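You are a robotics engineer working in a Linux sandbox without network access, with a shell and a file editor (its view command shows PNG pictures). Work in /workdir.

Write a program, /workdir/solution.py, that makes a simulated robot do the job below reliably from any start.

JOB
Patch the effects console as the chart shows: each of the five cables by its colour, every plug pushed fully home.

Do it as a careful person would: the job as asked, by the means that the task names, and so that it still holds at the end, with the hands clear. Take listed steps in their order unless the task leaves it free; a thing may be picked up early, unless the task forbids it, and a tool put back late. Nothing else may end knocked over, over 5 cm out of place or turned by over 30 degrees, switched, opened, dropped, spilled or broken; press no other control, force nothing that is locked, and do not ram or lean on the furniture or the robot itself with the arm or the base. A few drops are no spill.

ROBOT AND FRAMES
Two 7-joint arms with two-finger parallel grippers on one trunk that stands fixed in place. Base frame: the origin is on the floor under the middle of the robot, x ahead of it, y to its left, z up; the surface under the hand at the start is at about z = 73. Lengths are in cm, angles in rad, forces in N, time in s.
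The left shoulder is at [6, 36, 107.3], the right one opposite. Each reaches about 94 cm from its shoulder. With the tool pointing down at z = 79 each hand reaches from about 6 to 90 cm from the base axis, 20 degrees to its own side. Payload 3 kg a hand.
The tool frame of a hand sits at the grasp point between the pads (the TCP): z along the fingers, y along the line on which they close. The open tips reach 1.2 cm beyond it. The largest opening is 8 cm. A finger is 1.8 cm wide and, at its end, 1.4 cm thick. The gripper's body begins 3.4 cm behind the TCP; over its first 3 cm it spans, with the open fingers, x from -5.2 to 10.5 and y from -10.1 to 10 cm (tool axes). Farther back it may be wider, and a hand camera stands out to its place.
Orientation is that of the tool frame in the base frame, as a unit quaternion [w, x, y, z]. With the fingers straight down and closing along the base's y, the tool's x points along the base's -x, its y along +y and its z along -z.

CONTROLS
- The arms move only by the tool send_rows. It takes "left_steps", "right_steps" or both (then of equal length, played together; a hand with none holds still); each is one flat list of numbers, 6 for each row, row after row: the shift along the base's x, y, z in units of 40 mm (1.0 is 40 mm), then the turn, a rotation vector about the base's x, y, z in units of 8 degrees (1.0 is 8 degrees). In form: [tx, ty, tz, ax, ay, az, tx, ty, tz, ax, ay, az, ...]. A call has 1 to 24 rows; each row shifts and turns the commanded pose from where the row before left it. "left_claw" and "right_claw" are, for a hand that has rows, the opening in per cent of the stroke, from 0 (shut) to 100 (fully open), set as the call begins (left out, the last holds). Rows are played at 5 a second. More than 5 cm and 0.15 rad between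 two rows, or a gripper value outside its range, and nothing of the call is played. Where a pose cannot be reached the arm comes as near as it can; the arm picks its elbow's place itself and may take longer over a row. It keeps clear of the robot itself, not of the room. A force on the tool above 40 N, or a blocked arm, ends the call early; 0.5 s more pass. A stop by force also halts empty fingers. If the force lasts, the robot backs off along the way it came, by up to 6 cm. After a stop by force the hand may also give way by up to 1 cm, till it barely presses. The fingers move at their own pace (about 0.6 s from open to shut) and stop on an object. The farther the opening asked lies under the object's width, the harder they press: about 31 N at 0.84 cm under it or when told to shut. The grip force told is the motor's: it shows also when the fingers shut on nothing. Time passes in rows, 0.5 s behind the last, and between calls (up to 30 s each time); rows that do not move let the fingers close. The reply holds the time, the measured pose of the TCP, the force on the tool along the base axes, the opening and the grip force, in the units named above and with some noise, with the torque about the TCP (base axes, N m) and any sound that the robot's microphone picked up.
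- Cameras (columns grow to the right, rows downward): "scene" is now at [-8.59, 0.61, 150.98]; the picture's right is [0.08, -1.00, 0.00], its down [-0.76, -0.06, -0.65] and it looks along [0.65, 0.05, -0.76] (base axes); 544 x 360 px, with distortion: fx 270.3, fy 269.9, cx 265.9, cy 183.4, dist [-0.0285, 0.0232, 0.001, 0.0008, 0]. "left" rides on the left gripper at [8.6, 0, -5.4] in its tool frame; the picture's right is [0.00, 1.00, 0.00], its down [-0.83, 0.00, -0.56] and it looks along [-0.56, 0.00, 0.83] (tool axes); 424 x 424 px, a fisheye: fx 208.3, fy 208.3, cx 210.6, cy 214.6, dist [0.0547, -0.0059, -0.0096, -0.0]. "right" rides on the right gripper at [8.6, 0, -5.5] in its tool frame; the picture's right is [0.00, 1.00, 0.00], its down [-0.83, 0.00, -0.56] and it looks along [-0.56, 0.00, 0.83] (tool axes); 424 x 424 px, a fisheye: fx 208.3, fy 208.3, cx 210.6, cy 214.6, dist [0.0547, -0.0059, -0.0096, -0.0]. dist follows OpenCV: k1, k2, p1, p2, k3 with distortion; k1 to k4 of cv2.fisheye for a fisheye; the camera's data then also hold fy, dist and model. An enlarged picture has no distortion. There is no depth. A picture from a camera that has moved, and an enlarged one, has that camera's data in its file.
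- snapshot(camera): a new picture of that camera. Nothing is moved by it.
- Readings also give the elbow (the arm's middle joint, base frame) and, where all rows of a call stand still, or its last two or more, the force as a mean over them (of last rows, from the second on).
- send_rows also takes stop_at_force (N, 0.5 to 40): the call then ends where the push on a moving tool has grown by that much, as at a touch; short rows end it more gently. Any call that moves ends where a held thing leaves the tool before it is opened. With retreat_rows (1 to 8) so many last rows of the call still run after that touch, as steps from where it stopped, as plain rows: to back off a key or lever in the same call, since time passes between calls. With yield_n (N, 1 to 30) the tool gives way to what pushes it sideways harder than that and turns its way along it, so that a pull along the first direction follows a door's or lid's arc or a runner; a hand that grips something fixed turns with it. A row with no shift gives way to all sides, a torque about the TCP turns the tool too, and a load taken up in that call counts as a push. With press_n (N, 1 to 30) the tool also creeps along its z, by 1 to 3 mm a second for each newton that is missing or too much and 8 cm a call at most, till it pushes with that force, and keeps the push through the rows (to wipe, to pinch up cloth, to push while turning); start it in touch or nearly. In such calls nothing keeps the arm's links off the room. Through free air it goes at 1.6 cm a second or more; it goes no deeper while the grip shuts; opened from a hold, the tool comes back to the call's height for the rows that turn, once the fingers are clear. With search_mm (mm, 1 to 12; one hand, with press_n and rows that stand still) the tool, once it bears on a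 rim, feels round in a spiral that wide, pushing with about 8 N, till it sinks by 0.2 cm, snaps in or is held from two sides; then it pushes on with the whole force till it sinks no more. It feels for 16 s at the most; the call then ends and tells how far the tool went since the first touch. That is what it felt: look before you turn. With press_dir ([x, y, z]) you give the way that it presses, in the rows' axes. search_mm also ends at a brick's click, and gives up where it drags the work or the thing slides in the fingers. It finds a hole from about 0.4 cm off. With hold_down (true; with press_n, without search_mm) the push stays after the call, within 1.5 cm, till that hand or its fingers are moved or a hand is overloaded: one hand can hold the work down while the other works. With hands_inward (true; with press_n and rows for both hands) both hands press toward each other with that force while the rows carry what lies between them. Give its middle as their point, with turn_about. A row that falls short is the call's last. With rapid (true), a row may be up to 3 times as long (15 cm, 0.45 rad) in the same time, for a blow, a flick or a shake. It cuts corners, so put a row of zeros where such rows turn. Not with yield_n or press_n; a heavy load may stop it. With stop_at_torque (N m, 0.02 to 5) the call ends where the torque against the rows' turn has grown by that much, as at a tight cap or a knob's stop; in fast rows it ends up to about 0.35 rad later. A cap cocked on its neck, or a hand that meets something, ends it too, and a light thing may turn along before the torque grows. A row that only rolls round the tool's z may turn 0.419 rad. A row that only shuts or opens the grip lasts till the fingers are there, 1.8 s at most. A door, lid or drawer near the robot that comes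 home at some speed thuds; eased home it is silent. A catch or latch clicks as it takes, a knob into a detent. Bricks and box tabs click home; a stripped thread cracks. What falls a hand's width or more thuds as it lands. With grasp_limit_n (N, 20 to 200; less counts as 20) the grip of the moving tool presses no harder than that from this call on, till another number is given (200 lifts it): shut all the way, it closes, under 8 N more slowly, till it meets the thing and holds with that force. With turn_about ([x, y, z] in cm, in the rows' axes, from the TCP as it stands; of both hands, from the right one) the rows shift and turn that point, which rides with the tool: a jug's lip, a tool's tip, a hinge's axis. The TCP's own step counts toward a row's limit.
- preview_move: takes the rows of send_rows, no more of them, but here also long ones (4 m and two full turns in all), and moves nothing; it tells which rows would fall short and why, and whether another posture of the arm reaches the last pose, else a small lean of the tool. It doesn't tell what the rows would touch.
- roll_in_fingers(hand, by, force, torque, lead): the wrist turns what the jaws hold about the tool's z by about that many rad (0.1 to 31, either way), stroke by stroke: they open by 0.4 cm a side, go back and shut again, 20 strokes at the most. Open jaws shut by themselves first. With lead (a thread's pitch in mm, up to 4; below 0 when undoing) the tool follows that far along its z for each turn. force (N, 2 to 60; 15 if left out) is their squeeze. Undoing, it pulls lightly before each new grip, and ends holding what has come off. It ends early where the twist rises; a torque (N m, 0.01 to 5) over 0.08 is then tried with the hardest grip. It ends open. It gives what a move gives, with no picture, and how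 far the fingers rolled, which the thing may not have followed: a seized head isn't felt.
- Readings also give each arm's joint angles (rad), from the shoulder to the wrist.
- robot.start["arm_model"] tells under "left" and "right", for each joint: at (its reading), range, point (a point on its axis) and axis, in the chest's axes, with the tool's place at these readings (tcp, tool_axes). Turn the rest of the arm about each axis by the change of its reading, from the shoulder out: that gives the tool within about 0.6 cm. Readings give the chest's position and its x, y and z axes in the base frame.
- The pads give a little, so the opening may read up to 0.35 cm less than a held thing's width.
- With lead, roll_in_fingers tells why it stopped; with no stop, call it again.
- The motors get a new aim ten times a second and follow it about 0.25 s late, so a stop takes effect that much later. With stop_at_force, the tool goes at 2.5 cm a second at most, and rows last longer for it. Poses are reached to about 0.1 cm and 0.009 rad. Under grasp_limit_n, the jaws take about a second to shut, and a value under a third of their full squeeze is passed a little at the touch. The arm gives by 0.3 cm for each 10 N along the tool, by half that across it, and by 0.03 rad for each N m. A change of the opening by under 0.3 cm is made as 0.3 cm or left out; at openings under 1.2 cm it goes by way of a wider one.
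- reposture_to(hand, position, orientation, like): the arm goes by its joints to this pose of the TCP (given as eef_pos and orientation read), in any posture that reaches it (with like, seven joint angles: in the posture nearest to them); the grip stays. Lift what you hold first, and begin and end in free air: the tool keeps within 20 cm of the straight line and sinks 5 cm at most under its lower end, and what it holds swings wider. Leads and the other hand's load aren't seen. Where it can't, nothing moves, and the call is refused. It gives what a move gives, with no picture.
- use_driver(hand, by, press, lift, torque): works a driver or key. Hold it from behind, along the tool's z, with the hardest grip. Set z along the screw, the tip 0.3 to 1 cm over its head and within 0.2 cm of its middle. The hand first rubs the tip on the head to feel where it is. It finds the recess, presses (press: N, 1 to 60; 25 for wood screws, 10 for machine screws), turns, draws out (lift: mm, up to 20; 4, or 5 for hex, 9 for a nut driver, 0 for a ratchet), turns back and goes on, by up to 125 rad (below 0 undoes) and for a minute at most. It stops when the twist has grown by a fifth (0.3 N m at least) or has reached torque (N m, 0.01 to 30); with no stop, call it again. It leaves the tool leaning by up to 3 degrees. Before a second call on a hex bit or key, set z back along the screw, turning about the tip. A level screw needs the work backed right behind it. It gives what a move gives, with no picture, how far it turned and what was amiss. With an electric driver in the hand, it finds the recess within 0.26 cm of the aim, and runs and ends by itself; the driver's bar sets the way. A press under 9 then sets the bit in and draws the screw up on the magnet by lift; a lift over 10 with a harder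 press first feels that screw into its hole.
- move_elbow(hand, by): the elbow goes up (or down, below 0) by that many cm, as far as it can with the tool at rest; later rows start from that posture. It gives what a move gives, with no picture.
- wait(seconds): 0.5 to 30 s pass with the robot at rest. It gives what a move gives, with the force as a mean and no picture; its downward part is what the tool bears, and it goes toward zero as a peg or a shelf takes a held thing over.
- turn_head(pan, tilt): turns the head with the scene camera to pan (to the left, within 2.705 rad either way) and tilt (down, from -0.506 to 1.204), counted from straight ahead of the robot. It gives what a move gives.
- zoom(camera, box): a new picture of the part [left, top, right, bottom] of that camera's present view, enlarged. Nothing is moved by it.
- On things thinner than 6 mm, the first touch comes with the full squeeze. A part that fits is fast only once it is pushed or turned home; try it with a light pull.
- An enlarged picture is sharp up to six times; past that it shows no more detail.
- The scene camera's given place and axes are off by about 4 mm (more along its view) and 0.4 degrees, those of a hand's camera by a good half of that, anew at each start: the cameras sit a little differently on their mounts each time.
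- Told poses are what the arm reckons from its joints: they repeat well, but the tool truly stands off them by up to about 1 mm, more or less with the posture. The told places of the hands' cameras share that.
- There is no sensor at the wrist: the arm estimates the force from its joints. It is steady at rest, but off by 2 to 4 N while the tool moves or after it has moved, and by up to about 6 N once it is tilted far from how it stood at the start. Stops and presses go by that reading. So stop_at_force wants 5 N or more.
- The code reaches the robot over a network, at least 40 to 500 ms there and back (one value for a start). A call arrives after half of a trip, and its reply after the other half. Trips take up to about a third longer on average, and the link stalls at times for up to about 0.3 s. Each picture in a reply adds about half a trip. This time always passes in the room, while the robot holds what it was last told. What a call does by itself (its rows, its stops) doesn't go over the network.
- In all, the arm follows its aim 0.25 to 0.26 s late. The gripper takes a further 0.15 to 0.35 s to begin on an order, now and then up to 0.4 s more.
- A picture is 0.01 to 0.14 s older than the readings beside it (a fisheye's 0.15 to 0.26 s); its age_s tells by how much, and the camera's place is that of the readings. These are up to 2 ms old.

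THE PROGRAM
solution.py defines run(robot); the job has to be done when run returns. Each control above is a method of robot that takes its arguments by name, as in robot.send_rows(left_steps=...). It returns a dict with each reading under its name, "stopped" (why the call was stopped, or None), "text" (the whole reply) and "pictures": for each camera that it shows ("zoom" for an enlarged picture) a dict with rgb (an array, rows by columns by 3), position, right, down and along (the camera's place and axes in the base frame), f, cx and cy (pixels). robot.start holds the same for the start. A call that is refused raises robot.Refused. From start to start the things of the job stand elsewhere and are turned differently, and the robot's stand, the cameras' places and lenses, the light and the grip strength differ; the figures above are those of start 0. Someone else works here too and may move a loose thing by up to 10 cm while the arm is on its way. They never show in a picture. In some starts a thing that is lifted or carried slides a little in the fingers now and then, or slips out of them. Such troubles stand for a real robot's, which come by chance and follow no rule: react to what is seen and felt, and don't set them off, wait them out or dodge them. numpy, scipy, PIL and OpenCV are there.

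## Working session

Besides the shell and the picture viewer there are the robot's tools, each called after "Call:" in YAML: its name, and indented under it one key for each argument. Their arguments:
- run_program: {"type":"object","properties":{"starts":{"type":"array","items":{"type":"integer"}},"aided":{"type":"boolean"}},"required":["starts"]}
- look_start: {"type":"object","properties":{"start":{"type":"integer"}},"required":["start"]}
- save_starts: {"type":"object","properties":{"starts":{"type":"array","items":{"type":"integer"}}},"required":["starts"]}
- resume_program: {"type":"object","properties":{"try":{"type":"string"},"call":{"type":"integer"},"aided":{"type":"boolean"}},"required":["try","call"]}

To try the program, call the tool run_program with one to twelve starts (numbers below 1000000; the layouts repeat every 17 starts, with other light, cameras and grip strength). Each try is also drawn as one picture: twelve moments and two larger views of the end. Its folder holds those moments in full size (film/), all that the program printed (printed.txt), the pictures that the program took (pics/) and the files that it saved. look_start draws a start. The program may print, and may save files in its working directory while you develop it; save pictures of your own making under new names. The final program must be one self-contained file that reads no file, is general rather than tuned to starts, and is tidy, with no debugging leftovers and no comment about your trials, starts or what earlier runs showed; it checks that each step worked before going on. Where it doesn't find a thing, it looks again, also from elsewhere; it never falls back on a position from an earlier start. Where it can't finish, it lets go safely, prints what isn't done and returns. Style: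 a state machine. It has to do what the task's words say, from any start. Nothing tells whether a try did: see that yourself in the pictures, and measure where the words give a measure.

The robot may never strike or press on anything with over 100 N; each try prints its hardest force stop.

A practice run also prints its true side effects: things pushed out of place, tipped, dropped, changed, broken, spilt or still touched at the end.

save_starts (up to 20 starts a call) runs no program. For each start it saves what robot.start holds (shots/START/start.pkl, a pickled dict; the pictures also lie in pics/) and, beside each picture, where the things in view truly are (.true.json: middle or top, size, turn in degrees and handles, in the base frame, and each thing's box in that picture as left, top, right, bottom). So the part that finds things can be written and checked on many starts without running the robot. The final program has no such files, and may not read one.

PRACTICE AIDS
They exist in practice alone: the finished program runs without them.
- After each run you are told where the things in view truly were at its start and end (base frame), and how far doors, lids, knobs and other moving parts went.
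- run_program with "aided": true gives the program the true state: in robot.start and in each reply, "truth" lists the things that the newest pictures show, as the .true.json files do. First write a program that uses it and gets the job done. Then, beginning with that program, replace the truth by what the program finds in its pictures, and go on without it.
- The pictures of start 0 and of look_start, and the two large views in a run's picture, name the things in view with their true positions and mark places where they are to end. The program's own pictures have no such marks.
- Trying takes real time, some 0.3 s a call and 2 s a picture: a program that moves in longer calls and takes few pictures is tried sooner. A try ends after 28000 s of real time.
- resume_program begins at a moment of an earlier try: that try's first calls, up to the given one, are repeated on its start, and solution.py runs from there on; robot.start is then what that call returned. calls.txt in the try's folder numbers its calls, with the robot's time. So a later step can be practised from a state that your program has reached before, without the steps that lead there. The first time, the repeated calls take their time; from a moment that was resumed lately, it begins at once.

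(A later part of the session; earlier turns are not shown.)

```bash
cd /workdir; cat src/a_base.py src/b_console.py
```

```text
"""Patch the effects console as its chart shows.

The head camera finds the console, reads the chart and surveys the cables. Cables that lie
where the next one is to hang are moved aside, so that none ends up under another. A plug is
then taken from the table, aimed at its socket with the hand camera and pushed home while the
other hand holds the console down. The table is surveyed anew after every move.

Lengths are in cm, angles in rad, forces in N. Places near the console are given as
(u, d): u along its face to the robot's right, d in front of its face.
"""
import itertools
from collections import Counter
from dataclasses import dataclass, replace
from enum import Enum, auto

import cv2
import numpy as np
from scipy import ndimage, optimize
from scipy.spatial.transform import Rotation

UP = np.array([0.0, 0.0, 1.0])
DEGREE = np.pi / 180
TABLE = 73.0

# The console: six modules side by side with two sockets each.
MODULE_RGB = np.array([(72, 78, 92), (175, 45, 42), (185, 185, 180),
                       (40, 115, 135), (42, 42, 48), (215, 185, 85)], np.float32)
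SOCKET_U = np.arange(12) * 4.0 - 22.0
SOCKET_Z = TABLE + 4.0
CONSOLE_HALF_WIDTH = 25.6
CONSOLE_DEPTH = 10.4
CONSOLE_TOP = TABLE + 7.4
WALL_D = -13.5
CHART_D = -6.0          # the chart leans on the wall and its foot overhangs the console

# A plug, measured along its axis from its middle.
PLUG_RADIUS = 0.68
PLUG_REAR = -4.2
PLUG_BAND = (-2.215, -1.185)
PLUG_COLLAR = 1.24
PLUG_RINGS = (2.77, 3.28)
PLUG_TIP = 4.05
PIN_LENGTH = 2.5
BAND_MIDDLE = sum(PLUG_BAND) / 2

# How each colour differs from the table's wood, as logarithms: red over green, blue over
# green, brightness. Such ratios do not depend on the light or on a camera's colour cast.
TINTS = {"red": (0.9, 0.2, -0.4), "white": (-0.2, 0.27, 0.55), "green": (-1.0, -0.21, -0.34),
         "purple": (0.28, 1.02, -0.16), "orange": (0.37, -0.74, -0.15)}
CHART_HUES = {"red": 0, "orange": 30, "green": 132, "purple": 272}


# ---------------------------------------------------------------------------------- geometry

def unit(heading):
    """The level direction(s) with the given heading(s)."""
    heading = np.asarray(heading, float)
    return np.stack([np.cos(heading), np.sin(heading), np.zeros_like(heading)], -1)


def wrap(angle):
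    return (angle + np.pi) % (2 * np.pi) - np.pi


def at_height(point, z):
    return np.array([point[0], point[1], z])


def apart(a, b):
    """Distance seen from above."""
    return np.linalg.norm(np.asarray(a)[..., :2] - np.asarray(b)[..., :2], axis=-1)


def span(low, high, step):
    return np.arange(low, high + step / 2, step)


def combinations(*axes):
    """All combinations of the given values, one flat array for each axis."""
    return [a.ravel() for a in np.meshgrid(*axes, indexing="ij")]


def lay_out(origins, headings, pattern):
    """The pattern's (ahead, left) points as they lie around each origin and heading."""
    pattern = np.asarray(pattern, float)
    ahead, left = unit(headings)[..., None, :], unit(np.add(headings, np.pi / 2))[..., None, :]
    return np.asarray(origins)[..., None, :] + pattern[:, :1] * ahead + pattern[:, 1:] * left


def patch(ahead, left):
    return list(itertools.product(ahead, left))


def box_distance(x, y, x_range, y_range):
    """Distance from a rectangle, negative inside."""
    dx = np.maximum(x_range[0] - x, x - x_range[1])
    dy = np.maximum(y_range[0] - y, y - y_range[1])
    return np.hypot(np.maximum(dx, 0), np.maximum(dy, 0)) + np.minimum(np.maximum(dx, dy), 0)


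def ramp(value, zero, one):
    return np.clip((value - zero) / (one - zero), 0, 1)


def look_up(image, columns, rows, border=cv2.BORDER_REPLICATE):
    """The image's values between its pixels."""
    shape = np.shape(columns)
    width = shape[-1] if len(shape) > 1 else 1
    maps = [np.asarray(a, np.float32).reshape(-1, width) for a in (columns, rows)]
    parts = [cv2.remap(image, maps[0][k:k + 30000], maps[1][k:k + 30000], cv2.INTER_LINEAR,
                       borderMode=border) for k in range(0, len(maps[0]), 30000)]
    return np.concatenate(parts).reshape(shape + image.shape[2:])


def blur(image, sigma):
    return cv2.GaussianBlur(np.asarray(image, np.float32), (0, 0), sigma)


class Camera:
    """One picture together with the place and lens that it was taken with."""

    def __init__(self, picture, shift=0.0):
        self.data = picture
        self.rgb = np.asarray(picture["rgb"], np.float32)
        self.position = np.asarray(picture["position"], float) + shift
        self.axes = np.array([picture["right"], picture["down"], picture["along"]], float)
        self.fisheye = picture.get("model") == "fisheye"

    def project(self, points):
        x, y, z = np.moveaxis((np.asarray(points) - self.position) @ self.axes.T, -1, 0)
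        k = self.data.get("dist")
        if self.fisheye:
            radius = np.hypot(x, y) + 1e-9
            angle = np.arctan2(radius, z)
            scale = angle * np.polyval([*k[::-1], 1], angle ** 2) / radius
            a, b = x * scale, y * scale
        else:
            a, b = x / np.maximum(z, 1e-3), y / np.maximum(z, 1e-3)
            if k is not None:
                r2 = a * a + b * b
                scale = np.polyval([k[4], k[1], k[0], 1], r2)
                a, b = (a * scale + 2 * k[2] * a * b + k[3] * (r2 + 2 * a * a),
                        b * scale + 2 * k[3] * a * b + k[2] * (r2 + 2 * b * b))
        f = self.data["f"]
        return self.data["cx"] + f * a, self.data["cy"] + self.data.get("fy", f) * b

    def sample(self, points, image=None):
        return look_up(self.rgb if image is None else image, *self.project(points))

    def margin(self, points):
        """How many pixels inside the picture the points lie."""
        columns, rows = self.project(points)
        height, width = self.rgb.shape[:2]
        if self.fisheye:
            return 0.5 * width - 3 - np.hypot(columns - width / 2, rows - height / 2)
        return -box_distance(columns, rows, (1, width - 2), (1, height - 2))

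    def behind_fingers(self, points):
        """Which points a hand's camera may have its own gripper in front of."""
        x, y, z = np.moveaxis((np.asarray(points) - self.position) @ self.axes.T, -1, 0)
        return self.fisheye & ((y > 0.65 * z) | ((y > 0.19 * z) & (np.abs(x) < 0.6 * z)))

    def cast(self, points, origin, normal):
        """Where the lines of sight through the points meet a plane."""
        rays = np.asarray(points) - self.position
        reach = np.sum((origin - self.position) * normal, -1) / np.sum(rays * normal, -1)
        return self.position + rays * reach[..., None]

    def box_around(self, points):
        columns, rows = self.project(points)
        height, width = self.rgb.shape[:2]
        left, top = np.clip(columns.min(), 0, width - 40), np.clip(rows.min(), 0, height - 40)
        right = np.clip(columns.max(), left + 30, width - 1)
        bottom = np.clip(rows.max(), top + 30, height - 1)
        return [int(left), int(top), int(right) + 1, int(bottom) + 1]


@dataclass(frozen=True, eq=False)
class Console:
    """The console's pose: the middle of its row of sockets and the way that plugs go in."""
    origin: np.ndarray
    heading: float

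    @property
    def inward(self):
        return unit(self.heading)

    @property
    def right(self):
        return unit(self.heading - np.pi / 2)

    def point(self, u, d, z=None):
        u, d = np.asarray(u, float)[..., None], np.asarray(d, float)[..., None]
        rise = 0.0 if z is None else np.asarray(z, float)[..., None] - self.origin[2]
        return self.origin + u * self.right - d * self.inward + rise * UP

    def socket(self, index, d=0.0):
        return self.point(SOCKET_U[index], d)

    def local(self, points):
        offset = np.asarray(points) - self.origin
        return offset @ self.right, -(offset @ self.inward)

    def distance(self, points):
        return box_distance(*self.local(points), (-CONSOLE_HALF_WIDTH, CONSOLE_HALF_WIDTH),
                            (-CONSOLE_DEPTH, 0))

    def moved(self, u, d, turn, rise=0.0):
        return Console(self.point(u, d) + rise * UP, self.heading + turn)


# ------------------------------------------------------------------ seeing console and chart

FACE_STEP = 0.07
HEXAGON_HALF = 17
LOOK_HALF = (30, 41)


def opponent_colours(rgb):
    red, green, blue = np.moveaxis(rgb, -1, 0)
    return np.stack([(red + green + blue) / 6, red - green, (red + green) / 2 - blue],
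                    -1).astype(np.float32)


def best_match(rgb, template):
    scores = cv2.matchTemplate(opponent_colours(rgb), opponent_colours(template),
                               cv2.TM_CCOEFF_NORMED)
    row, column = np.unravel_index(scores.argmax(), scores.shape)
    return scores[row, column], row, column


def find_console(camera):
    """The console's rough pose, from the row of module colours on its face and top."""
    step = 0.5
    ahead, right = np.meshgrid(span(45, 105, step), span(-70, 70, step), indexing="ij")
    template = np.tile(np.repeat(MODULE_RGB, 16, 0), (32, 1, 1))
    template[:12] *= 0.7
    best_score, best = 0.6, None
    for heading in span(-40, 40, 2) * DEGREE:
        frame = Console(SOCKET_Z * UP, heading)
        points = frame.point(right, -ahead, CONSOLE_TOP - 0.4)
        score, row, column = best_match(camera.sample(points), template)
        if score > best_score:
            best_score = score
            best = frame.moved(right[row, column] + 23.75, -ahead[row, column] - 5.75, 0)
    return best


def face_patch(camera, console, centre, half_width, half_height):
    """The console's face around a point, redrawn as seen from straight ahead."""
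    u, z = np.meshgrid(*[np.arange(-half, half + 1) * FACE_STEP
                         for half in (half_width, half_height)])
    return camera.sample(centre + u[..., None] * console.right + z[..., None] * UP)


def print_detail(rgb):
    """Lettering and edges, whatever the light."""
    level = np.log(rgb.mean(-1) + 8)
    return np.tanh((blur(level, 1.0) - blur(level, 5.0)) / 0.12)


def hexagon_scores(rgb):
    """How much each place looks like a hexagon ring round a dark hole."""
    face = np.sqrt(rgb)
    x, y = np.meshgrid(*[np.arange(-HEXAGON_HALF, HEXAGON_HALF + 1) * FACE_STEP] * 2)
    hexagon = np.maximum(np.abs(x), np.abs(x) / 2 + np.abs(y) * np.sqrt(0.75))
    inside = np.hypot(x, y) < 1.2
    parts = [inside, blur((hexagon > 0.62) & (hexagon < 0.83), 0.9) * inside,
             blur(np.hypot(x, y) < 0.35, 0.9)]
    basis = np.linalg.qr(np.stack([p.ravel() for p in parts], 1).astype(float))[0]
    mean, ring, hole = [cv2.filter2D(face, -1, b.reshape(x.shape).astype(np.float32))
                        for b in basis.T]
    spread = cv2.filter2D(face ** 2, -1, inside.astype(np.float32)) - mean ** 2
    scores = (ring ** 2 + hole ** 2).sum(-1) / (spread.sum(-1) + 0.05 * inside.sum())
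    return scores[HEXAGON_HALF:-HEXAGON_HALF, HEXAGON_HALF:-HEXAGON_HALF]


def find_socket(camera, console, index, leeway, looks=None):
    """A socket's place in the plane of the face, and how sure that is.

    It is found by its hexagon or, with `looks`, by how its surroundings looked before, which
    also works once it holds a plug.
    """
    expected = console.socket(index)
    wide, high = (int(min(leeway, limit) / FACE_STEP) for limit in (1.9, 3.0))
    if camera.margin(expected) < 3:
        return expected, 0.0
    if looks is None:
        scores = hexagon_scores(face_patch(camera, console, expected,
                                           wide + HEXAGON_HALF, high + HEXAGON_HALF))
    else:
        around = face_patch(camera, console, expected, wide + LOOK_HALF[0], high + LOOK_HALF[1])
        scores = cv2.matchTemplate(print_detail(around), looks[index], cv2.TM_CCOEFF_NORMED)
    rows, columns = np.indices(scores.shape)
    row, column = np.unravel_index(scores.argmax(), scores.shape)
    weight = np.maximum(scores - 0.8 * scores.max(), 0) + 1e-9
    weight *= np.hypot(rows - row, columns - column) < 3.5
    u, z = np.average(columns, weights=weight) - wide, np.average(rows, weights=weight) - high
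    return expected + (u * console.right + z * UP) * FACE_STEP, float(scores.max())


def remember_looks(camera, console):
    """How the face looks around each socket."""
    looks = []
    for index in range(len(SOCKET_U)):
        place, score = find_socket(camera, console, index, 0.3)
        centre = place if score > 0.3 else console.socket(index)
        looks.append(print_detail(face_patch(camera, console, centre, *LOOK_HALF)))
    return looks


def modules_agree(camera, console):
    """Whether the colours along the face match the modules best without a shift by sockets."""
    u, z = np.meshgrid(span(-23, 23, 2), span(-2.5, 1.5, 0.5))
    points = console.point(u, 0, console.origin[2] + z)
    seen = np.flatnonzero((camera.margin(points) > 0).all(0))
    colours = opponent_colours(np.median(camera.sample(points), 0))[seen]
    model = opponent_colours(np.repeat(MODULE_RGB, 4, 0))
    matches = []
    for shift in (0, -2, 2, -4, 4):
        shifted = model[np.clip(seen + shift, 0, len(model) - 1)]
        matches.append(np.sum((colours - colours.mean(0)) * shifted)
                       / (np.linalg.norm(shifted - shifted.mean(0)) + 1e-6))
    return len(seen) >= 6 and np.argmax(matches) == 0


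def fit_console(camera, console, looks=None):
    """The console's exact pose, from its sockets and a guess, or None."""
    height_leeway = 0.25 if camera.fisheye else 0.01
    for leeway, spread in ((3.0, 0.15), (1.0, 0.08), (0.4, 0.06)):
        found = [find_socket(camera, console, index, leeway, looks)
                 for index in range(len(SOCKET_U))]
        clear = [index for index, (_, score) in enumerate(found) if score > 0.3]
        if len(clear) < 3:
            return None
        sights, trust = (np.array([found[index][k] for index in clear]) for k in (0, 1))

        def misses(change):
            moved = console.moved(*change)
            return camera.cast(sights, moved.origin, moved.inward) - moved.socket(clear)

        def residuals(change):
            height = console.origin[2] + change[3] - SOCKET_Z
            return np.r_[(misses(change) * trust[:, None] / spread).ravel(),
                         change[2] / (3 * DEGREE), height / height_leeway]

        change = optimize.least_squares(residuals, np.zeros(4), loss="cauchy",
                                        x_scale=[1, 1, 0.05, 1]).x
        agreeing = np.linalg.norm(misses(change), axis=1) < 0.2
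        console = console.moved(*change)
    fit_console.last = (agreeing.sum(), len(clear), np.round(trust, 2))
    return console if agreeing.sum() >= 3 and modules_agree(camera, console) else None


def measure_seat(camera, console, index):
    """How far short of home the plug in a socket is, by its black band, or None."""
    step = 0.03
    ds = span(0.5, 7.5, step)
    facing = camera.position - console.socket(index)
    angles = np.arctan2(facing @ console.right, facing[2]) + span(-36, 36, 9) * DEGREE
    surface = PLUG_RADIUS * (np.cos(angles)[:, None] * UP + np.sin(angles)[:, None] * console.right)
    profile = np.log(camera.sample(console.socket(index, ds)[:, None] + surface).max(-1) + 8)
    slope = ndimage.gaussian_filter1d(np.median(profile, 1), 0.1 / step, order=1) / step
    half = round((PLUG_BAND[1] - BAND_MIDDLE) / step)
    falls, rises = -slope[:-2 * half], slope[2 * half:]
    gaps = ds[half:-half] - (PLUG_TIP - PIN_LENGTH - BAND_MIDDLE)
    best = np.argmax((falls + rises + np.minimum(falls, rises)) * (gaps > -0.5))
    measure_seat.last = (falls[best], rises[best])
    return float(gaps[best]) if min(falls[best], rises[best]) > 1.2 else None


def read_chart(camera, console):
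    """For each colour the two sockets that its arc joins in the chart's drawing, or None."""
    step = 0.1
    u, z = np.meshgrid(span(-42, 42, step), span(CONSOLE_TOP + 8, CONSOLE_TOP + 50, step)[::-1])
    wall = camera.sample(console.point(u, WALL_D, z))
    small = cv2.resize(wall, None, fx=0.25, fy=0.25, interpolation=cv2.INTER_AREA)
    matches = []
    for module in range(12, 24):
        strip = np.tile(np.repeat(MODULE_RGB, module, 0), (module, 1, 1))
        framed = np.pad(strip, ((0, 4), (2, 2), (0, 0)), constant_values=215)
        matches.append((*best_match(small, framed), module))
    score, row, column, module = max(matches)
    if score < 0.6:
        return None
    size = 4 * module
    centres = np.stack([4 * (column + 2) + (np.arange(12) + 0.5) * size / 2,
                        np.full(12, 4 * row + 0.78 * size)], 1)

    value = wall.max(-1)
    dot = 0.075 * size
    dots = blur(value, 1.6 * dot) - blur(value, 0.6 * dot)
    dots = dots / (blur(value, 1.6 * dot) + 20) * ramp(blur(value, 0.5 * dot), 130, 70)
    shifts = np.stack(combinations(span(-0.2, 0.2, 0.02), span(-0.25, 0.25, 0.02),
                                   span(-0.3, 0.3, 0.03), span(-0.3, 0.3, 0.03)), 1) * size
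    rows = centres + shifts[:, None, :2] + shifts[:, None, 2:] * np.linspace(-1, 1, 12)[:, None]
    centres = rows[look_up(dots, rows[..., 0], rows[..., 1]).sum(1).argmax()]

    x, y = np.meshgrid(span(-0.2, 0.2, 0.01) * size, span(0.29, 0.37, 0.02) * size)
    below = look_up(wall, centres[:, :1] + x.ravel(), centres[:, 1:] + y.ravel())
    below = np.clip(below / np.median(below.reshape(-1, 3), 0), 0, 1.5).astype(np.float32)
    hue, saturation, brightness = np.moveaxis(cv2.cvtColor(below, cv2.COLOR_RGB2HSV), -1, 0)
    shares = {colour: np.mean((np.abs(wrap((hue - own) * DEGREE)) < 15 * DEGREE
                               + 15 * DEGREE * (own > 60)) & (saturation > 0.45), 1)
              for colour, own in CHART_HUES.items()}
    coloured = np.max(list(shares.values()), 0) > 0.06
    shares["white"] = np.mean(brightness < 0.85, 1) * ~coloured
    chart = {}
    for colour, share in shares.items():
        order = np.argsort(-share)
        if share[order[1]] < 0.05 or share[order[2]] > 0.5 * share[order[1]]:
            return None
        chart[colour] = tuple(sorted(int(index) for index in order[:2]))
    return chart if len(set(sum(chart.values(), ()))) == 2 * len(chart) else None
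```

```bash
cd /workdir; cat src/c_table.py src/d_held.py src/e_arm.py
```

```text
# ------------------------------------------------------------------- seeing plugs and cables

@dataclass(frozen=True, eq=False)
class Plug:
    colour: str
    centre: np.ndarray
    heading: float
    score: float

    def point(self, along):
        return self.centre + np.asarray(along, float)[..., None] * unit(self.heading)


def tint(rgb):
    red, green, blue = np.moveaxis(np.log(rgb + 8), -1, 0)
    return np.stack([red - green, blue - green, np.log(rgb.mean(-1) + 8)], -1)


def likeness(tints, colour):
    """From 0 to 1: how much tints, taken against the table's wood, look like a cable's."""
    weights = np.array([1, 1, 1 if colour == "white" else 0.25], np.float32)
    own, tints = np.float32(TINTS[colour]) * weights, tints * weights
    share = tints @ own / (own @ own)
    stray = np.linalg.norm(tints - share[..., None] * own, axis=-1) / np.linalg.norm(own)
    return ramp(share, 0.3, 0.65) * ramp(stray / np.maximum(share, 0.3), 0.7, 0.4)


def console_hides(camera, console, points):
    """Which points have the console between them and the camera."""
    def in_frame(places):
        return np.stack([*console.local(places), places[..., 2]], -1)

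    eye = in_frame(camera.position)
    rays = in_frame(points) - eye + 1e-9
    low = (np.array([-CONSOLE_HALF_WIDTH - 0.4, -CONSOLE_DEPTH - 0.4, TABLE]) - eye) / rays
    high = (np.array([CONSOLE_HALF_WIDTH + 0.4, 0.3, CONSOLE_TOP + 0.2]) - eye) / rays
    return np.minimum(low, high).max(-1) < np.minimum(np.maximum(low, high).min(-1), 1)


class TopView:
    """Pictures of the table redrawn as seen from above, with maps of what lies where."""
    STEP = 0.125

    def __init__(self, cameras, console, u_range, d_range):
        self.console, self.cameras = console, cameras
        self.us, self.ds = span(*u_range, self.STEP), span(*d_range, self.STEP)
        u, d = np.meshgrid(self.us, self.ds)
        self.points = console.point(u, d, TABLE + PLUG_RADIUS)
        self.tints, self.wood = np.zeros(self.points.shape, np.float32), np.zeros(3)
        best = np.zeros(u.shape)
        for camera in cameras:
            hidden = console_hides(camera, console, self.points) | camera.behind_fingers(self.points)
            margin = camera.margin(self.points) * ~hidden * (d > WALL_D + 1)
            if (margin > 0).any():
                tints = tint(camera.sample(self.points))
                self.wood = np.median(tints[margin > 0], 0)
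                self.tints[margin > best] = tints[margin > best] - self.wood
                best = np.maximum(best, margin)
        self.seen = best > 0

        # Tints are taken against the wood nearby, which evens out shadows and glare.
        small = np.clip(self.tints[::4, ::4] * 90 + 140.5, 0, 255).astype(np.uint8)
        nearby = (cv2.medianBlur(small, 17).astype(np.float32) - 140) / 90
        self.tints -= cv2.resize(nearby, u.shape[::-1]) * self.seen[..., None]
        self.colours = {colour: likeness(self.tints, colour) for colour in TINTS}
        self.coloured = np.max(list(self.colours.values()), 0)
        self.dark = ramp(self.tints[..., 2], -0.55, -0.95) * (1 - self.coloured)
        self.grey = ramp(self.tints[..., 1] - self.tints[..., 0], 0.15, 0.35) * (1 - self.coloured)
        self.clutter = blur(np.maximum(self.coloured, np.maximum(self.dark, self.grey)), 1.0)

    def at(self, image, points):
        u, d = self.console.local(points)
        return look_up(np.asarray(image, np.float32), (u - self.us[0]) / self.STEP,
                       (d - self.ds[0]) / self.STEP, cv2.BORDER_CONSTANT)

    def other_cables(self, colour):
        others = np.max([image for name, image in self.colours.items() if name != colour], 0)
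        return blur(np.maximum(others - self.colours[colour], 0), 1.0)

    def plug_score(self, colour, bands, headings):
        """How much it looks as if plugs lay with their black band there, heading that way."""
        centres = bands - BAND_MIDDLE * unit(headings)

        def mean(image, ahead, left):
            return self.at(image, lay_out(centres, headings, patch(ahead, left))).mean(-1)

        own = self.colours[colour]
        front = mean(own, span(-1.0, 1.2, 0.44), span(-0.5, 0.5, 0.25))
        rear = mean(own, span(-3.5, -2.45, 0.35), span(-0.45, 0.45, 0.225))
        band = mean(self.dark, span(-2.03, -1.37, 0.22), span(-0.5, 0.5, 0.25))
        pin = mean(self.grey - own, span(1.9, 3.5, 0.32), [-0.15, 0.15])
        tail = mean(own, span(-4.8, -3.8, 0.5), [-0.15, 0.15])
        beside = mean(own, span(-3.0, 1.2, 0.6), [-0.85, 0.85])
        return (0.35 * front + 0.2 * rear + 0.25 * band + 0.12 * pin + 0.08 * tail
                - 0.15 * beside) * ramp(np.minimum(np.minimum(front, rear), band), 0.0, 0.2)

    def find_plugs(self, colour, seated_bands=()):
        """The plugs of one colour that lie on the table, the clearest first."""
        own = self.colours[colour]
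        promise = blur(self.dark, 0.35 / self.STEP) * blur(own, 0.9 / self.STEP)
        peaks = (promise == cv2.dilate(promise, np.ones((7, 7)))) & (promise > 0.025)
        spots = self.points[peaks][np.argsort(-promise[peaks])[:12]]
        plugs = []
        for band in spots:
            heading = 0.0
            for shifts, turns in ((span(-0.3, 0.3, 0.3), span(-180, 170, 10)),
                                  (span(-0.3, 0.3, 0.1), span(-9, 9, 3)),
                                  (span(-0.09, 0.09, 0.03), span(-2, 2, 1))):
                x, y, turn = combinations(shifts, shifts, turns * DEGREE)
                bands = band + np.stack([x, y, 0 * x], 1)
                scores = self.plug_score(colour, bands, heading + turn)
                top = scores > scores.max() - 0.004
                top &= np.abs(turn - turn[scores.argmax()]) < 11 * DEGREE
                band, heading = bands[top].mean(0), wrap(heading + turn[top].mean())
            centre = band - BAND_MIDDLE * unit(heading)
            plugs.append(Plug(colour, centre, heading, float(scores.max())))
        taken = [camera.cast(band, self.points[0, 0], UP)
                 for camera in self.cameras for band in seated_bands]
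        kept = []
        for plug in sorted(plugs, key=lambda plug: -plug.score):
            if plug.score > 0.45 and all(apart(plug.point(BAND_MIDDLE), band) > 0.9 for band in taken):
                kept.append(plug)
                taken.append(plug.point(BAND_MIDDLE))
        return kept

    def follow_cable(self, plug, length=12):
        """Places along the cable, 1 cm apart from the plug's rear on, and its heading there."""
        own = blur(self.colours[plug.colour], 1.0)
        bends = span(-24, 24, 4) * DEGREE
        places = np.array([[plug.point(PLUG_REAR)]])
        headings, scores = np.array([[plug.heading]]), np.zeros(1)
        for _ in range(length):
            parent, bend = combinations(np.arange(len(scores)), bends)
            heading = headings[parent, -1] + bend
            on_cable = self.at(own, lay_out(places[parent, -1], heading,
                                            patch([-1, -0.67, -0.33], [-0.08, 0.08]))).mean(-1)
            scores = scores[parent] + on_cable - 1.5 * bend ** 2
            keep = np.argsort(-scores)[:60]
            place = places[parent, -1] - unit(heading)
            places = np.hstack([places[parent], place[:, None]])[keep]
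            headings = np.hstack([headings[parent], heading[:, None]])[keep]
            scores = scores[keep]
        places, headings = places[0], headings[0]
        return [(k, places[k], (headings[k] + headings[k + 1]) / 2) for k in range(1, length)
                if self.at(own, places[k - 1:k + 2]).min() > 0.5]


def plug_edges(reach):
    """Pairs of points on either side of a plug's edges, as (along, left, up) from its band."""
    def ring(along, radius, angles):
        along, radius, angles = np.broadcast_arrays(along, radius, np.multiply(angles, DEGREE))
        return np.stack([along - BAND_MIDDLE, radius * np.sin(angles),
                         radius * np.cos(angles)], -1)

    def across(along, radius, step):
        arc = span(-50, 50, 12.5)
        return [ring(along - step, radius, arc), ring(along + step, radius, arc)]

    def outline(alongs, radii):
        sides = np.repeat([-84, 84], len(alongs))
        alongs, radii = np.tile(alongs, 2), np.tile(radii, 2)
        return [ring(alongs, radii - 0.6 * reach, sides), ring(alongs, radii + 0.6 * reach, sides)]

    return {"band": np.hstack([across(PLUG_BAND[0], 0.69, reach),
                               across(PLUG_BAND[1], 0.69, -reach)]),
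            "rings": np.hstack([[across(along, 0.31, side * 0.2)[0], across(along, 0.31, 0)[0]]
                                for along in PLUG_RINGS for side in (-1, 1)]),
            "collar": np.array(across(PLUG_COLLAR, 0.67, 1.5 * reach)),
            "rear": np.array(outline([-4.0, -3.75, -3.5, -3.15, -2.95, -2.75],
                                     [0.485, 0.545, 0.61, 0.67, 0.67, 0.67])),
            "front": np.array(outline([0.7, 0.9, 1.1, 2.7, 3.0, 3.3], [0.67] * 3 + [0.31] * 3))}


@dataclass(frozen=True, eq=False)
class HeldPlug:
    """A plug as seen between the fingers."""
    colour: str
    centre: np.ndarray
    heading: float
    pitch: float

    def point(self, along):
        return self.centre + along * (np.cos(self.pitch) * unit(self.heading)
                                      + np.sin(self.pitch) * UP)


def fit_held_plug(camera, centre, heading, wood):
    """The plug between the fingers, looked for around its expected pose, or None."""
    colours = np.log(blur(camera.rgb, 0.8) + 8)
    value = colours.max(-1)
    expected = centre + BAND_MIDDLE * unit(heading)
    sight = (expected - camera.position) / np.linalg.norm(expected - camera.position)
    directions = np.array([unit(heading), unit(heading + np.pi / 2), sight])

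    def contrasts(poses, reach):
        turns = Rotation.from_euler("yz", poses[:, 3:] * [-1, 1] + [0, heading]).as_matrix()
        bands = expected + poses[:, :3] @ directions
        found = {}
        for name, pairs in plug_edges(reach).items():
            points = bands[:, None, None] + np.einsum("nij,pkj->npki", turns, pairs)
            if name in ("band", "rings"):
                step = -np.diff(camera.sample(points, value), axis=1)[:, 0]
            else:
                step = np.linalg.norm(np.diff(camera.sample(points, colours), axis=1)[:, 0], axis=-1)
            found[name] = np.tanh(step / (0.4 if name == "rings" else 1.2)).mean(-1)
        return found

    rounds = ((0.14, (1.8, 0.1), (0.56, 0.08), (0, 1), (0, 1), (0, 1)),
              (0.09, (0.2, 0.05), (0.05, 0.05), (1.0, 0.125), (30, 1.5), (0, 1)),
              (0.05, (0.04, 0.02), (0.04, 0.02), (0.2, 0.1), (2, 1), (2, 1)),
              (0.04, (0.02, 0.01), (0.01, 0.01), (0.12, 0.04), (1.2, 0.4), (0.5, 0.5)))
    pose = np.zeros(5)
    for reach, *grids in rounds:
        steps = np.stack(combinations(*[span(-limit, limit, step) for limit, step in grids]), 1)
        poses = pose + steps * [1, 1, 1, DEGREE, DEGREE]
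        found = contrasts(poses, reach)
        scores = (2 * found["band"] + found["rear"] + 0.7 * found["collar"] + 0.5 * found["front"]
                  + 0.6 * found["rings"] - 0.1 * poses[:, 2] ** 2 - 0.3 * np.abs(poses[:, 3]))
        best = scores.argmax()
        pose = poses[best]
    if found["band"][best] < 0.3 or found["rear"][best] < 0.2:
        return None

    plug = HeldPlug("", expected + pose[:3] @ directions, heading + pose[4], pose[3])
    barrel = np.array([plug.point(along) for along in span(-1.6, -0.8, 0.1)]) + 0.6 * UP
    hue = (np.median(tint(camera.sample(barrel)), 0) - wood)[:2]
    colour = min(TINTS, key=lambda name: np.linalg.norm(hue - TINTS[name][:2]))
    fit_held_plug.last = (pose, {k: v[best] for k, v in found.items()})
    return replace(plug, colour=colour, centre=plug.point(-BAND_MIDDLE))


# ---------------------------------------------------------------------------- moving the arms

SIDES = {"left": 1, "right": -1}
FINGERS_DOWN = Rotation.from_rotvec([0, np.pi, 0])
REST_POSTURE = [-0.27, -0.55, 0.0, 2.59, 0.0, 1.1, -0.27]
STIFFNESS = 67.0
SNAG_FORCE = 10.0
FINGER_THICKNESS = 1.45
# The lowest parts of a hand above its fingers, as (ahead, left, up) from the grasp point.
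HAND_UNDERSIDE = np.array([(*p, 3.4) for p in patch(span(-3.2, 3.2, 1.6), span(-10.1, 10.1, 1.01))]
                          + [(*p, 3.4) for p in patch([5.2], [-1.3, 0, 1.3])]
                          + [(*p, 4.3) for p in patch([-11, -9, -7.5], [-2, 0, 2])])


class Hindered(Exception):
    """A move did not get where it was to go."""


@dataclass(frozen=True, eq=False)
class Pose:
    """A hand's grasp point, the way that it faces and how far it leans back from upright."""
    position: np.ndarray
    heading: float
    tilt: float

    @property
    def frame(self):
        return Rotation.from_euler("yz", [-self.tilt, self.heading])

    def shifted(self, offset):
        return replace(self, position=self.position + offset)

    def at(self, z):
        return replace(self, position=at_height(self.position, z))


def fingertip_drop(tilt):
    """How far the fingers reach below the grasp point."""
    return 1.2 * np.cos(tilt) + 0.9 * np.abs(np.sin(tilt))


class Link:
    """The robot, with its latest readings and the sounds heard so far."""

    def __init__(self, robot):
        self.robot, self.readings, self.snaps = robot, robot.start, 0

    def call(self, control, **arguments):
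        reply = getattr(self.robot, control)(**arguments)
        self.snaps += "snap" in str(reply.get("heard"))
        if "left_eef_pos" in reply:
            self.readings = reply
        return reply

    def snapshot(self, camera, shift=0.0):
        return Camera(self.call("snapshot", camera=camera)["pictures"][camera], shift)

    def zoom(self, camera, box, shift=0.0):
        return Camera(self.call("zoom", camera=camera, box=box)["pictures"]["zoom"], shift)


class Hand:
    def __init__(self, link, name):
        self.link, self.name, self.side = link, name, SIDES[name]
        self.shoulder = np.array([6, 36 * self.side, 107.3])
        self.rest = Pose(np.array([42, 46 * self.side, 108.0]), 0.0, 0.0)

    def reading(self, name):
        return self.link.readings.get(f"{self.name}_{name}")

    def bearing(self, position):
        x, y, _ = position - self.shoulder
        return np.arctan2(y, x)

    @property
    def rotation(self):
        return Rotation.from_quat(np.roll(self.reading("orientation"), -1))

    @property
    def pose(self):
        position = np.array(self.reading("eef_pos"))
        x, y, z = self.rotation.apply([-1, 0, 0])
        by_wrist = self.bearing(position) + self.side * self.reading("joint angles")[-1]
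        return Pose(position, by_wrist + wrap(np.arctan2(y, x) - by_wrist), np.arcsin(z))

    @property
    def force(self):
        return np.array(self.reading("mean force") or self.reading("contact_force"))

    @property
    def width(self):
        return self.reading("width")

    def within_wrist_range(self, pose):
        """The pose with its heading counted so that the wrist can turn there."""
        middle = self.bearing(pose.position) - self.side * 49 * DEGREE
        return replace(pose, heading=middle + wrap(pose.heading - middle))

    def reaches(self, pose):
        axis = pose.frame.apply(UP)
        to_wrist = pose.position + 20.7 * axis - self.shoulder
        along = to_wrist @ axis
        return np.hypot(along, np.linalg.norm(to_wrist - along * axis) - 8.8) < 68.5

    def send(self, rows, opening=None, **options):
        """Plays rows of (shift, turn) and tells why they were stopped, if they were."""
        scale = np.repeat([1 / 4.0, 1 / (8 * DEGREE)], 3)
        if opening is not None:
            options[f"{self.name}_claw"] = float(opening / 8.0 * 100)
        for first in range(0, len(rows), 24):
            options[f"{self.name}_steps"] = (np.array(rows[first:first + 24]) * scale).ravel().tolist()
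            stopped = self.link.call("send_rows", **options)["stopped"]
            if stopped:
                return stopped
        return None

    def rows_through(self, poses, step):
        rows, start, rotation = [], self.pose, self.rotation
        for pose in map(self.within_wrist_range, poses):
            shift, turn, lean = (pose.position - start.position, pose.heading - start.heading,
                                 pose.tilt - start.tilt)
            count = int(max(np.linalg.norm(shift) / step,
                            np.hypot(turn, lean) / min(0.05 * step, 0.12))) + 1
            for share in np.arange(1, count + 1) / count:
                following = Pose(pose.position, start.heading + share * turn,
                                 start.tilt + share * lean).frame * FINGERS_DOWN
                rows.append(np.r_[shift / count, (following * rotation.inv()).as_rotvec()])
                rotation = following
            start = pose
        return rows + [np.zeros(6)]

    def move(self, *poses, step=4.0, opening=None, **options):
        """Goes through the poses at `step` cm a row."""
        for _ in range(3):
            stopped = self.send(self.rows_through(poses, step), opening, **options)
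            if stopped:
                raise Hindered(stopped)
            if np.linalg.norm(self.pose.position - poses[-1].position) < 0.4:
                return
            poses = poses[-1:]
        raise Hindered(f"the {self.name} hand does not reach {np.round(poses[-1].position)}")

    def move_warily(self, *poses):
        """A move that ends at once where a cable holds the hand back."""
        self.move(*poses, step=2.0, stop_at_force=SNAG_FORCE)

    def feel_toward(self, pose, force):
        """Goes slowly toward the pose till it touches, and tells how far it stayed off."""
        self.send(self.rows_through([pose], 0.3), stop_at_force=force)
        return np.linalg.norm(self.pose.position - pose.position)

    def nudge(self, shift):
        """A small step of the aim, under load too, with a pause to read the force."""
        stopped = self.send([np.r_[shift, 0, 0, 0], np.zeros(6), np.zeros(6)])
        if stopped:
            raise Hindered(stopped)

    def set_opening(self, opening):
        self.send([np.zeros(6)], opening)

    def go_to_rest(self):
        """Goes out of the head camera's view and sets the elbow upright, for it tends to drift."""
        pose = self.pose
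        if np.linalg.norm(pose.position - self.rest.position) > 1:
            high = pose.shifted([-3, 0, 0]).at(max(pose.position[2], CONSOLE_TOP + 8))
            self.move(high, high.shifted([-4, 0, 5]), self.rest)
        if abs(self.reading("joint angles")[2]) > 0.12:
            self.link.call("reposture_to", hand=self.name, position=self.rest.position.tolist(),
                           orientation=[0, 0, 1, 0], like=REST_POSTURE)

    def snapshot(self):
        return self.link.snapshot(self.name)

    def zoom_on_grip(self):
        """A close look at what the fingers hold and at what lies just ahead of it."""
        start = self.link.robot.start
        tool = Rotation.from_quat(np.roll(start[f"{self.name}_orientation"], -1))
        picture = start["pictures"][self.name]
        aim = start[f"{self.name}_eef_pos"] + tool.apply([-1, 0, 1])
        column, row = Camera(picture).project(aim)
        half = 0.3 * picture["f"]
        box = [column - half, row - 1.15 * half, column + half, row + 0.85 * half]
        return self.link.zoom(self.name, [int(edge) for edge in box])
```

```bash
cd /workdir; cat src/f_plan.py; cat dev/shim.py; cat dev/build.sh
```

```text
# --------------------------------------------------------------------------- planning a move

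TILTS = np.array([10, 4, 18]) * DEGREE
GRIP_BEHIND = 1.3
CARRY_Z = SOCKET_Z + 2.6


@dataclass(frozen=True, eq=False)
class Grasp:
    hand: Hand
    pose: Pose
    opening: float
    behind: float               # how far behind the plug's middle
    draw_back: float = 0.0      # how far to pull the plug out from under another cable

    @property
    def on_cable(self):
        return self.behind > -PLUG_REAR


@dataclass(frozen=True, eq=False)
class Task:
    """A plug to be put into a socket or, with no socket, to be laid down near `spot`."""
    plug: Plug
    socket: int = None
    spot: tuple = None


class Table:
    """What a survey has shown: the console, the plugs in its sockets and those lying about."""

    def __init__(self, view, chart, seats):
        self.view, self.console, self.chart, self.seats = view, view.console, chart, seats
        self.open_sockets = {colour: [index for index in pair if index not in seats]
                             for colour, pair in chart.items()}
        self.plugs = {}
        for colour, sockets in self.open_sockets.items():
            found = view.find_plugs(colour, self.seated_bands()) if sockets else []
            self.plugs[colour] = sorted(found[:len(sockets)], key=self.u)

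    def seated_bands(self):
        return [self.console.socket(index, PLUG_TIP - PIN_LENGTH - BAND_MIDDLE + gap) + 0.6 * UP
                for index, gap in self.seats.items()]

    def u(self, plug):
        return float(self.console.local(plug.point(-GRIP_BEHIND))[0])

    def d(self, plug):
        return float(self.console.local(plug.point(-GRIP_BEHIND))[1])

    def missing(self):
        return [colour for colour, sockets in self.open_sockets.items()
                if len(self.plugs[colour]) < len(sockets)]

    def hand_is_clear(self, pose, opening):
        """Whether a hand there keeps off the console, its plugs, the chart and the wall."""
        fingers = [(*p, -1.2) for p in patch([-0.9, 0.9], np.array([-1, 1]) * (opening / 2 + 2.0))]
        points = pose.position + pose.frame.apply(np.vstack([HAND_UNDERSIDE, fingers]))
        (u, d), z = self.console.local(points), points[:, 2]
        hits = (self.console.distance(points) < 0.8) & (z < CONSOLE_TOP + 0.5)
        hits |= d < np.where(np.abs(u) < CONSOLE_HALF_WIDTH + 2, CHART_D, WALL_D) + 1.5
        for index, gap in self.seats.items():
            hits |= ((np.abs(u - SOCKET_U[index]) < 1.2) & (d < 6.2 + gap)
                     & (z < SOCKET_Z + PLUG_RADIUS + 0.15))
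        return not hits.any()

    def home_pose(self, socket, behind, tilt):
        position = self.console.socket(socket, PLUG_TIP - PIN_LENGTH + behind) + 0.75 * UP
        return Pose(position, self.console.heading, tilt)

    # Choosing what to do next.

    def next_cable(self, previous):
        """A cable is finished before another is begun; they go from the middle outward."""
        waiting = [colour for colour, plugs in self.plugs.items() if plugs]
        if not waiting:
            return None
        return min(waiting, key=lambda colour: (
            len(self.plugs[colour]) < len(self.open_sockets[colour]),
            len(self.open_sockets[colour]), colour != previous,
            abs(np.mean([self.u(plug) for plug in self.plugs[colour]]))))

    def tasks_to_make_room(self, colour):
        """Moves for other plugs that lie where this cable is to hang, the outermost first."""
        middle = np.mean([self.u(plug) for plug in self.plugs[colour]])
        tasks = []
        for side, socket in zip((-1, 1), self.chart[colour]):
            others = [plug for other, plugs in self.plugs.items() for plug in plugs
                      if other != colour and self.d(plug) > 2
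                      and side * (np.mean([self.u(p) for p in plugs]) - middle) > 0]
            limit, moves = side * SOCKET_U[socket] + 6.0, []
            for plug in sorted(others, key=lambda plug: side * self.u(plug)):
                if side * self.u(plug) >= limit:
                    break
                moves.append(Task(plug, spot=(side * (limit + 2), np.clip(self.d(plug), 12, 16))))
                limit += 6.5
            tasks += moves[-1:]
        return tasks

    def tasks_for(self, colour):
        """What may be done next for this cable, the most fitting first."""
        plugs, sockets = self.plugs[colour], self.open_sockets[colour]
        beside = [plug for plug in plugs if self.d(plug) < 4 and abs(self.u(plug)) > CONSOLE_HALF_WIDTH]
        if beside:
            return [Task(plug, spot=(self.u(plug), 12.0))
                    for plug in sorted(beside, key=lambda plug: abs(self.u(plug)))]
        if len(plugs) == 1:
            socket = min(sockets, key=lambda index: abs(SOCKET_U[index] - self.u(plugs[0])))
            return [Task(plugs[0], socket)]
        # The plug that moves away from its partner goes first, so that the cable is not twisted.
        spreads = [self.u(plugs[1]) - SOCKET_U[sockets[0]], SOCKET_U[sockets[1]] - self.u(plugs[0])]
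        return [Task(plugs[k], sockets[k]) for k in np.argsort(spreads)[::-1]
                if spreads[k] >= min(max(spreads), 9)]

    def halfway(self, task):
        """A move that brings a plug nearer when it cannot go into its socket in one go."""
        u = self.u(task.plug)
        way = np.clip(u, *(SOCKET_U[task.socket] + [-18, 18])) - u
        return Task(task.plug, spot=(u + np.clip(way, -8, 8), 14.0))

    # Choosing where to take hold and where to lay down.

    def ways_to_hold(self, view, plug, by_cable):
        """(cost, place, heading, opening, behind, half the width between the fingers)."""
        for behind, turn, room in itertools.product(span(0.5, 2.5, 0.4), span(-36, 36, 12) * DEGREE,
                                                    (1.5, 0.9)):
            width = 2 * PLUG_RADIUS / np.cos(turn) + 1.8 * abs(np.tan(turn))
            cost = abs(behind - GRIP_BEHIND) + 4 * abs(turn) + (1.5 - room)
            yield cost, plug.point(-behind), plug.heading + turn, width + room, behind, width / 2
        if by_cable:
            for (back, place, heading), turn in itertools.product(view.follow_cable(plug),
                                                                  (0, -25 * DEGREE, 25 * DEGREE)):
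                width = 0.5 / np.cos(turn) + 1.8 * abs(np.tan(turn))
                cost = 6 + 0.4 * abs(back - 2) + 4 * abs(turn)
                yield cost, place, heading + turn, width + 1.4, back - PLUG_REAR, width / 2

    def plan_grasp(self, view, task, hands, failures, crowding):
        """The best way to take the task's plug, or None.

        The fingers never close around a cable of another colour; how much else may lie under
        them is given by `crowding`.
        """
        def total_cost(way):
            return way[0] + 3 * sum(np.exp(-apart(way[1], place) ** 2) for place in failures)

        plug, foreign = task.plug, view.other_cables(task.plug.colour)
        crossed = view.at(foreign, lay_out(plug.centre, plug.heading, patch(span(0, 4, 0.2), [-1, 1])))
        draw_back = 4.5 * (crossed.max() > 0.5)
        goal_u = task.spot[0] if task.socket is None else SOCKET_U[task.socket] + 4
        hands = sorted(hands, key=lambda hand: hand.side * goal_u)
        for way in sorted(self.ways_to_hold(view, plug, task.socket is None), key=total_cost):
            _, place, heading, opening, behind, half_width = way
            if total_cost(way) > 7 and task.socket is not None:
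                return None

            def most(image, ahead, inner):
                beside = np.linspace(half_width + inner, opening / 2 + FINGER_THICKNESS + 0.1, 12)
                footprint = patch(span(-1, ahead, 0.2), np.r_[beside, -beside])
                return view.at(image, lay_out(place, heading, footprint)).max()

            if most(view.clutter + ~view.seen, 1.0, 0.45) > crowding or most(foreign, 1.8, 0.1) > 0.4:
                continue
            for tilt, hand in itertools.product(TILTS, hands):
                clearance = 0.08 if behind > -PLUG_REAR else 0.16
                pose = Pose(at_height(place, TABLE + clearance + fingertip_drop(tilt)), heading, tilt)
                goal = pose if task.socket is None else self.home_pose(task.socket, behind, tilt)
                if hand.reaches(pose) and hand.reaches(goal) and self.hand_is_clear(pose, opening):
                    return Grasp(hand, pose, opening, behind, draw_back)
        return None

    def plan_laying(self, plug, grasp, spot):
        """The hand's pose that lays the plug on a free place near the spot, beside its partner."""
        u, d = combinations(spot[0] + span(-14, 14, 1), span(9, 25, 1))
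        places = self.console.point(u, d, TABLE + PLUG_RADIUS)
        headings = np.full(len(u), self.console.heading)
        others = np.maximum(self.view.clutter - 0.8 * self.view.colours[plug.colour], 0)
        cost = np.abs(u - spot[0]) + 0.5 * np.abs(d - spot[1])
        for weight, area in ((40, patch(span(-3, 5.5, 0.5), span(-3.2, 3.2, 0.4))),
                             (100, patch(span(-1.5, 2.1, 0.3), span(-3, 3, 0.3))),
                             (60, patch(span(-3, 5.5, 0.25), span(-0.8, 0.8, 0.4)))):
            cost += weight * self.view.at(others, lay_out(places, headings, area)).mean(-1)

        # A loose partner may have been dragged toward where the hand is now.
        hand_u = self.console.local(grasp.hand.pose.position)[0]
        partners = [(self.u(other), np.clip(self.u(other), hand_u - 16, hand_u + 16), 4.5, np.inf)
                    for other in self.plugs[plug.colour] if other is not plug]
        partners += [(SOCKET_U[index], SOCKET_U[index], 6.0, 24.0)
                     for index in self.chart[plug.colour] if index in self.seats]
        for was_at, is_at, least, most in partners:
            spread = (u - is_at) * np.sign(self.u(plug) - was_at)
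            cost += 4 * np.maximum(least - spread, 0) + 4 * np.maximum(spread - most, 0)
        for best in np.argsort(cost):
            position = self.console.point(u[best], d[best] + grasp.behind - GRIP_BEHIND,
                                          grasp.pose.position[2] + 0.05)
            pose = Pose(position, self.console.heading, grasp.pose.tilt)
            if grasp.hand.reaches(pose) and self.hand_is_clear(pose, 2.4):
                return pose
        return grasp.pose

    def plan_braces(self, hand, socket):
        """Poses in which that hand can hold the console down, clear of the one at the socket."""
        for tilt, d in ((18 * DEGREE, -2.3), (32 * DEGREE, -1.9)):
            for spacing in span(22, 44, 2):
                u = np.clip(SOCKET_U[socket] - hand.side * spacing, -23.5, 23.5)
                pose = Pose(self.console.point(u, d, CONSOLE_TOP + fingertip_drop(tilt)),
                            self.console.heading, tilt)
                if abs(u - SOCKET_U[socket]) > 21 and hand.reaches(pose):
                    yield pose
                    break




# ======================= development logging only =======================
import pickle as _pk, traceback as _tb
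_LOG=[]; _N=[0]; _OUT=open('notes.txt','w')
def _say(*a): print(*a,file=_OUT,flush=True)
_call=Link.call
def _logged(self,control,**a):
    r=_call(self,control,**a); _N[0]+=1
    if r.get('truth') is not None and r.get('pictures'): self.truth=r['truth']
    for k,p in (r.get('pictures') or {}).items():
        _LOG.append(dict(n=_N[0],state=_ST[0],cam=a.get('camera'),kind=k,pic={x:y for x,y in p.items() if x!='rgb'},truth=r.get('truth'),st={x:y for x,y in self.readings.items() if x not in('pictures','truth','text','arm_model')}))
    if r.get('stopped'): _say('      stop',_N[0],r['stopped'][:110],r['left_contact_force'],r['right_contact_force'])
    if r.get('heard'): _say('      heard',_N[0],r['heard'])
    return r
Link.call=_logged
_ST=['']
def _f(x): return np.round(np.asarray(x,float),2).tolist()
_nudge=Hand.nudge; _TR=[]; _J=[None]
def _n(self,shift):
    try: _nudge(self,shift)
    finally:
      j=_J[0]
      if self is not j.hand: _TR.append(f"<{self.pose.position[2]:.2f}|{self.force[0]:.0f},{self.force[2]:.0f}>")
      else:
        t=j.target; ax=np.array([t.inward,t.right,UP]); e=ax@(self.pose.position-j.home.position); f=ax@(self.force-(j.idle_force if j.idle_force is not None else 0))
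        _TR.append(f"[{e[0]:.2f},{e[1]:.2f},{e[2]:.2f}|{-f[0]:.0f},{f[1]:.0f},{f[2]:.0f}]")
Hand.nudge=_n
_fh=fit_held_plug
def fit_held_plug(camera,centre,heading,wood):
    p=_fh(camera,centre,heading,wood); j=_J[0]
    s='None' if p is None else f"{p.colour} {_f(np.array([unit(heading),unit(heading+np.pi/2),UP])@(p.centre-centre))} pitch {p.pitch/DEGREE:.1f} yaw {(p.heading-heading)/DEGREE:.1f}"
    if _ST[0]!='enter':
        if p is None or abs(p.pitch)>4*DEGREE or p.colour!=j.task.plug.colour: _say('      held',_N[0],s)
        return p
    q,sc=find_socket(camera,j.target,j.task.socket,.5)
    _say('      held',_N[0],s,'| hex',_f([(q-j.target.socket(j.task.socket))@j.target.right,(q-j.target.socket(j.task.socket))[2],sc]))
    return p
def _wrap(name):
    fn=getattr(Patching,name)
    def g(self):
        _ST[0]=name; _J[0]=self; n0=_N[0]; _TR.clear(); info=''; r=None
        try:
            r=fn(self); return r
        finally:
            t=self.table
            if name in('survey','search') and t is not None:
                info=f"con {_f(self.console.origin[:2])} {self.console.heading/DEGREE:.1f} seats "+' '.join(f"{k}:{v:.2f}" for k,v in sorted(self.seats.items()))+' | '+' '.join(f"{c[0]}({t.u(p):.0f},{t.d(p):.0f},{wrap(p.heading-t.console.heading)/DEGREE:.0f},{p.score:.2f})" for c,P in t.plugs.items() for p in P)
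                _LOG.append(dict(n=_N[0],state='table',console=(self.console.origin,self.console.heading),shift=self.head_shift,seats=dict(self.seats),chart=self.chart,failures=list(self.failures),colour=self.colour))
            if name in('choose','hover') and r in(State.HOVER,State.GRASP):
                h=self.hold; info=f"{self.task.plug.colour} u{t.u(self.task.plug):.0f} -> {self.task.socket if self.task.socket is not None else _f(self.task.spot)} {h.hand.name} at {_f(self.console.local(h.pose.position))} head {wrap(h.pose.heading-self.console.heading)/DEGREE:.0f} tilt {h.pose.tilt/DEGREE:.0f} open {h.opening:.1f} behind {h.behind:.1f}"+(' DRAW' if h.draw_back else '')
            if name=='grasp': info=f"width {self.hand.width}"
            if name=='calibrate': info=f"shift {_f(self.head_shift)}"
            if name=='read_chart': info=str(self.chart)
            if name=='carry' and self.target is not None: info=f"target {_f([*self.console.local(self.target.origin),self.target.origin[2]-77,(self.target.heading-self.console.heading)/DEGREE])} {fit_console.last[:2]}"
            if name in('brace','push','press_home'): info=f"helper {_f(self.console.local(self.helper.pose.position))} {self.helper.reading('contact_force')}"
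            _say(f"{n0+1}-{_N[0]} t{self.link.readings['time_s']:.0f} {name} -> {r.name if r else 'EXC'} {info}",*_TR)
    setattr(Patching,name,g)
for _s in State:
    if _s is not State.DONE: _wrap(_s.name.lower())
def run(robot):
    j=Patching(robot)
    try: j.run()
    except Exception: _say(_tb.format_exc()); print(_tb.format_exc()[-600:])
    finally:
        _pk.dump(_LOG,open('log.pkl','wb')); print('picks',j.picks,'mishaps',j.mishaps,'failures',len(j.failures),'snapped',len(j.snapped),'t',j.link.readings['time_s'])
#!/bin/bash
cd /workdir; cat src/*.py > dev/all.py
if [ "$1" = clean ]; then grep -v '\.last = ' dev/all.py > solution.py; else cat dev/all.py dev/shim.py > solution.py; fi
python -c "import ast;ast.parse(open('solution.py').read())" && wc -l solution.py
```

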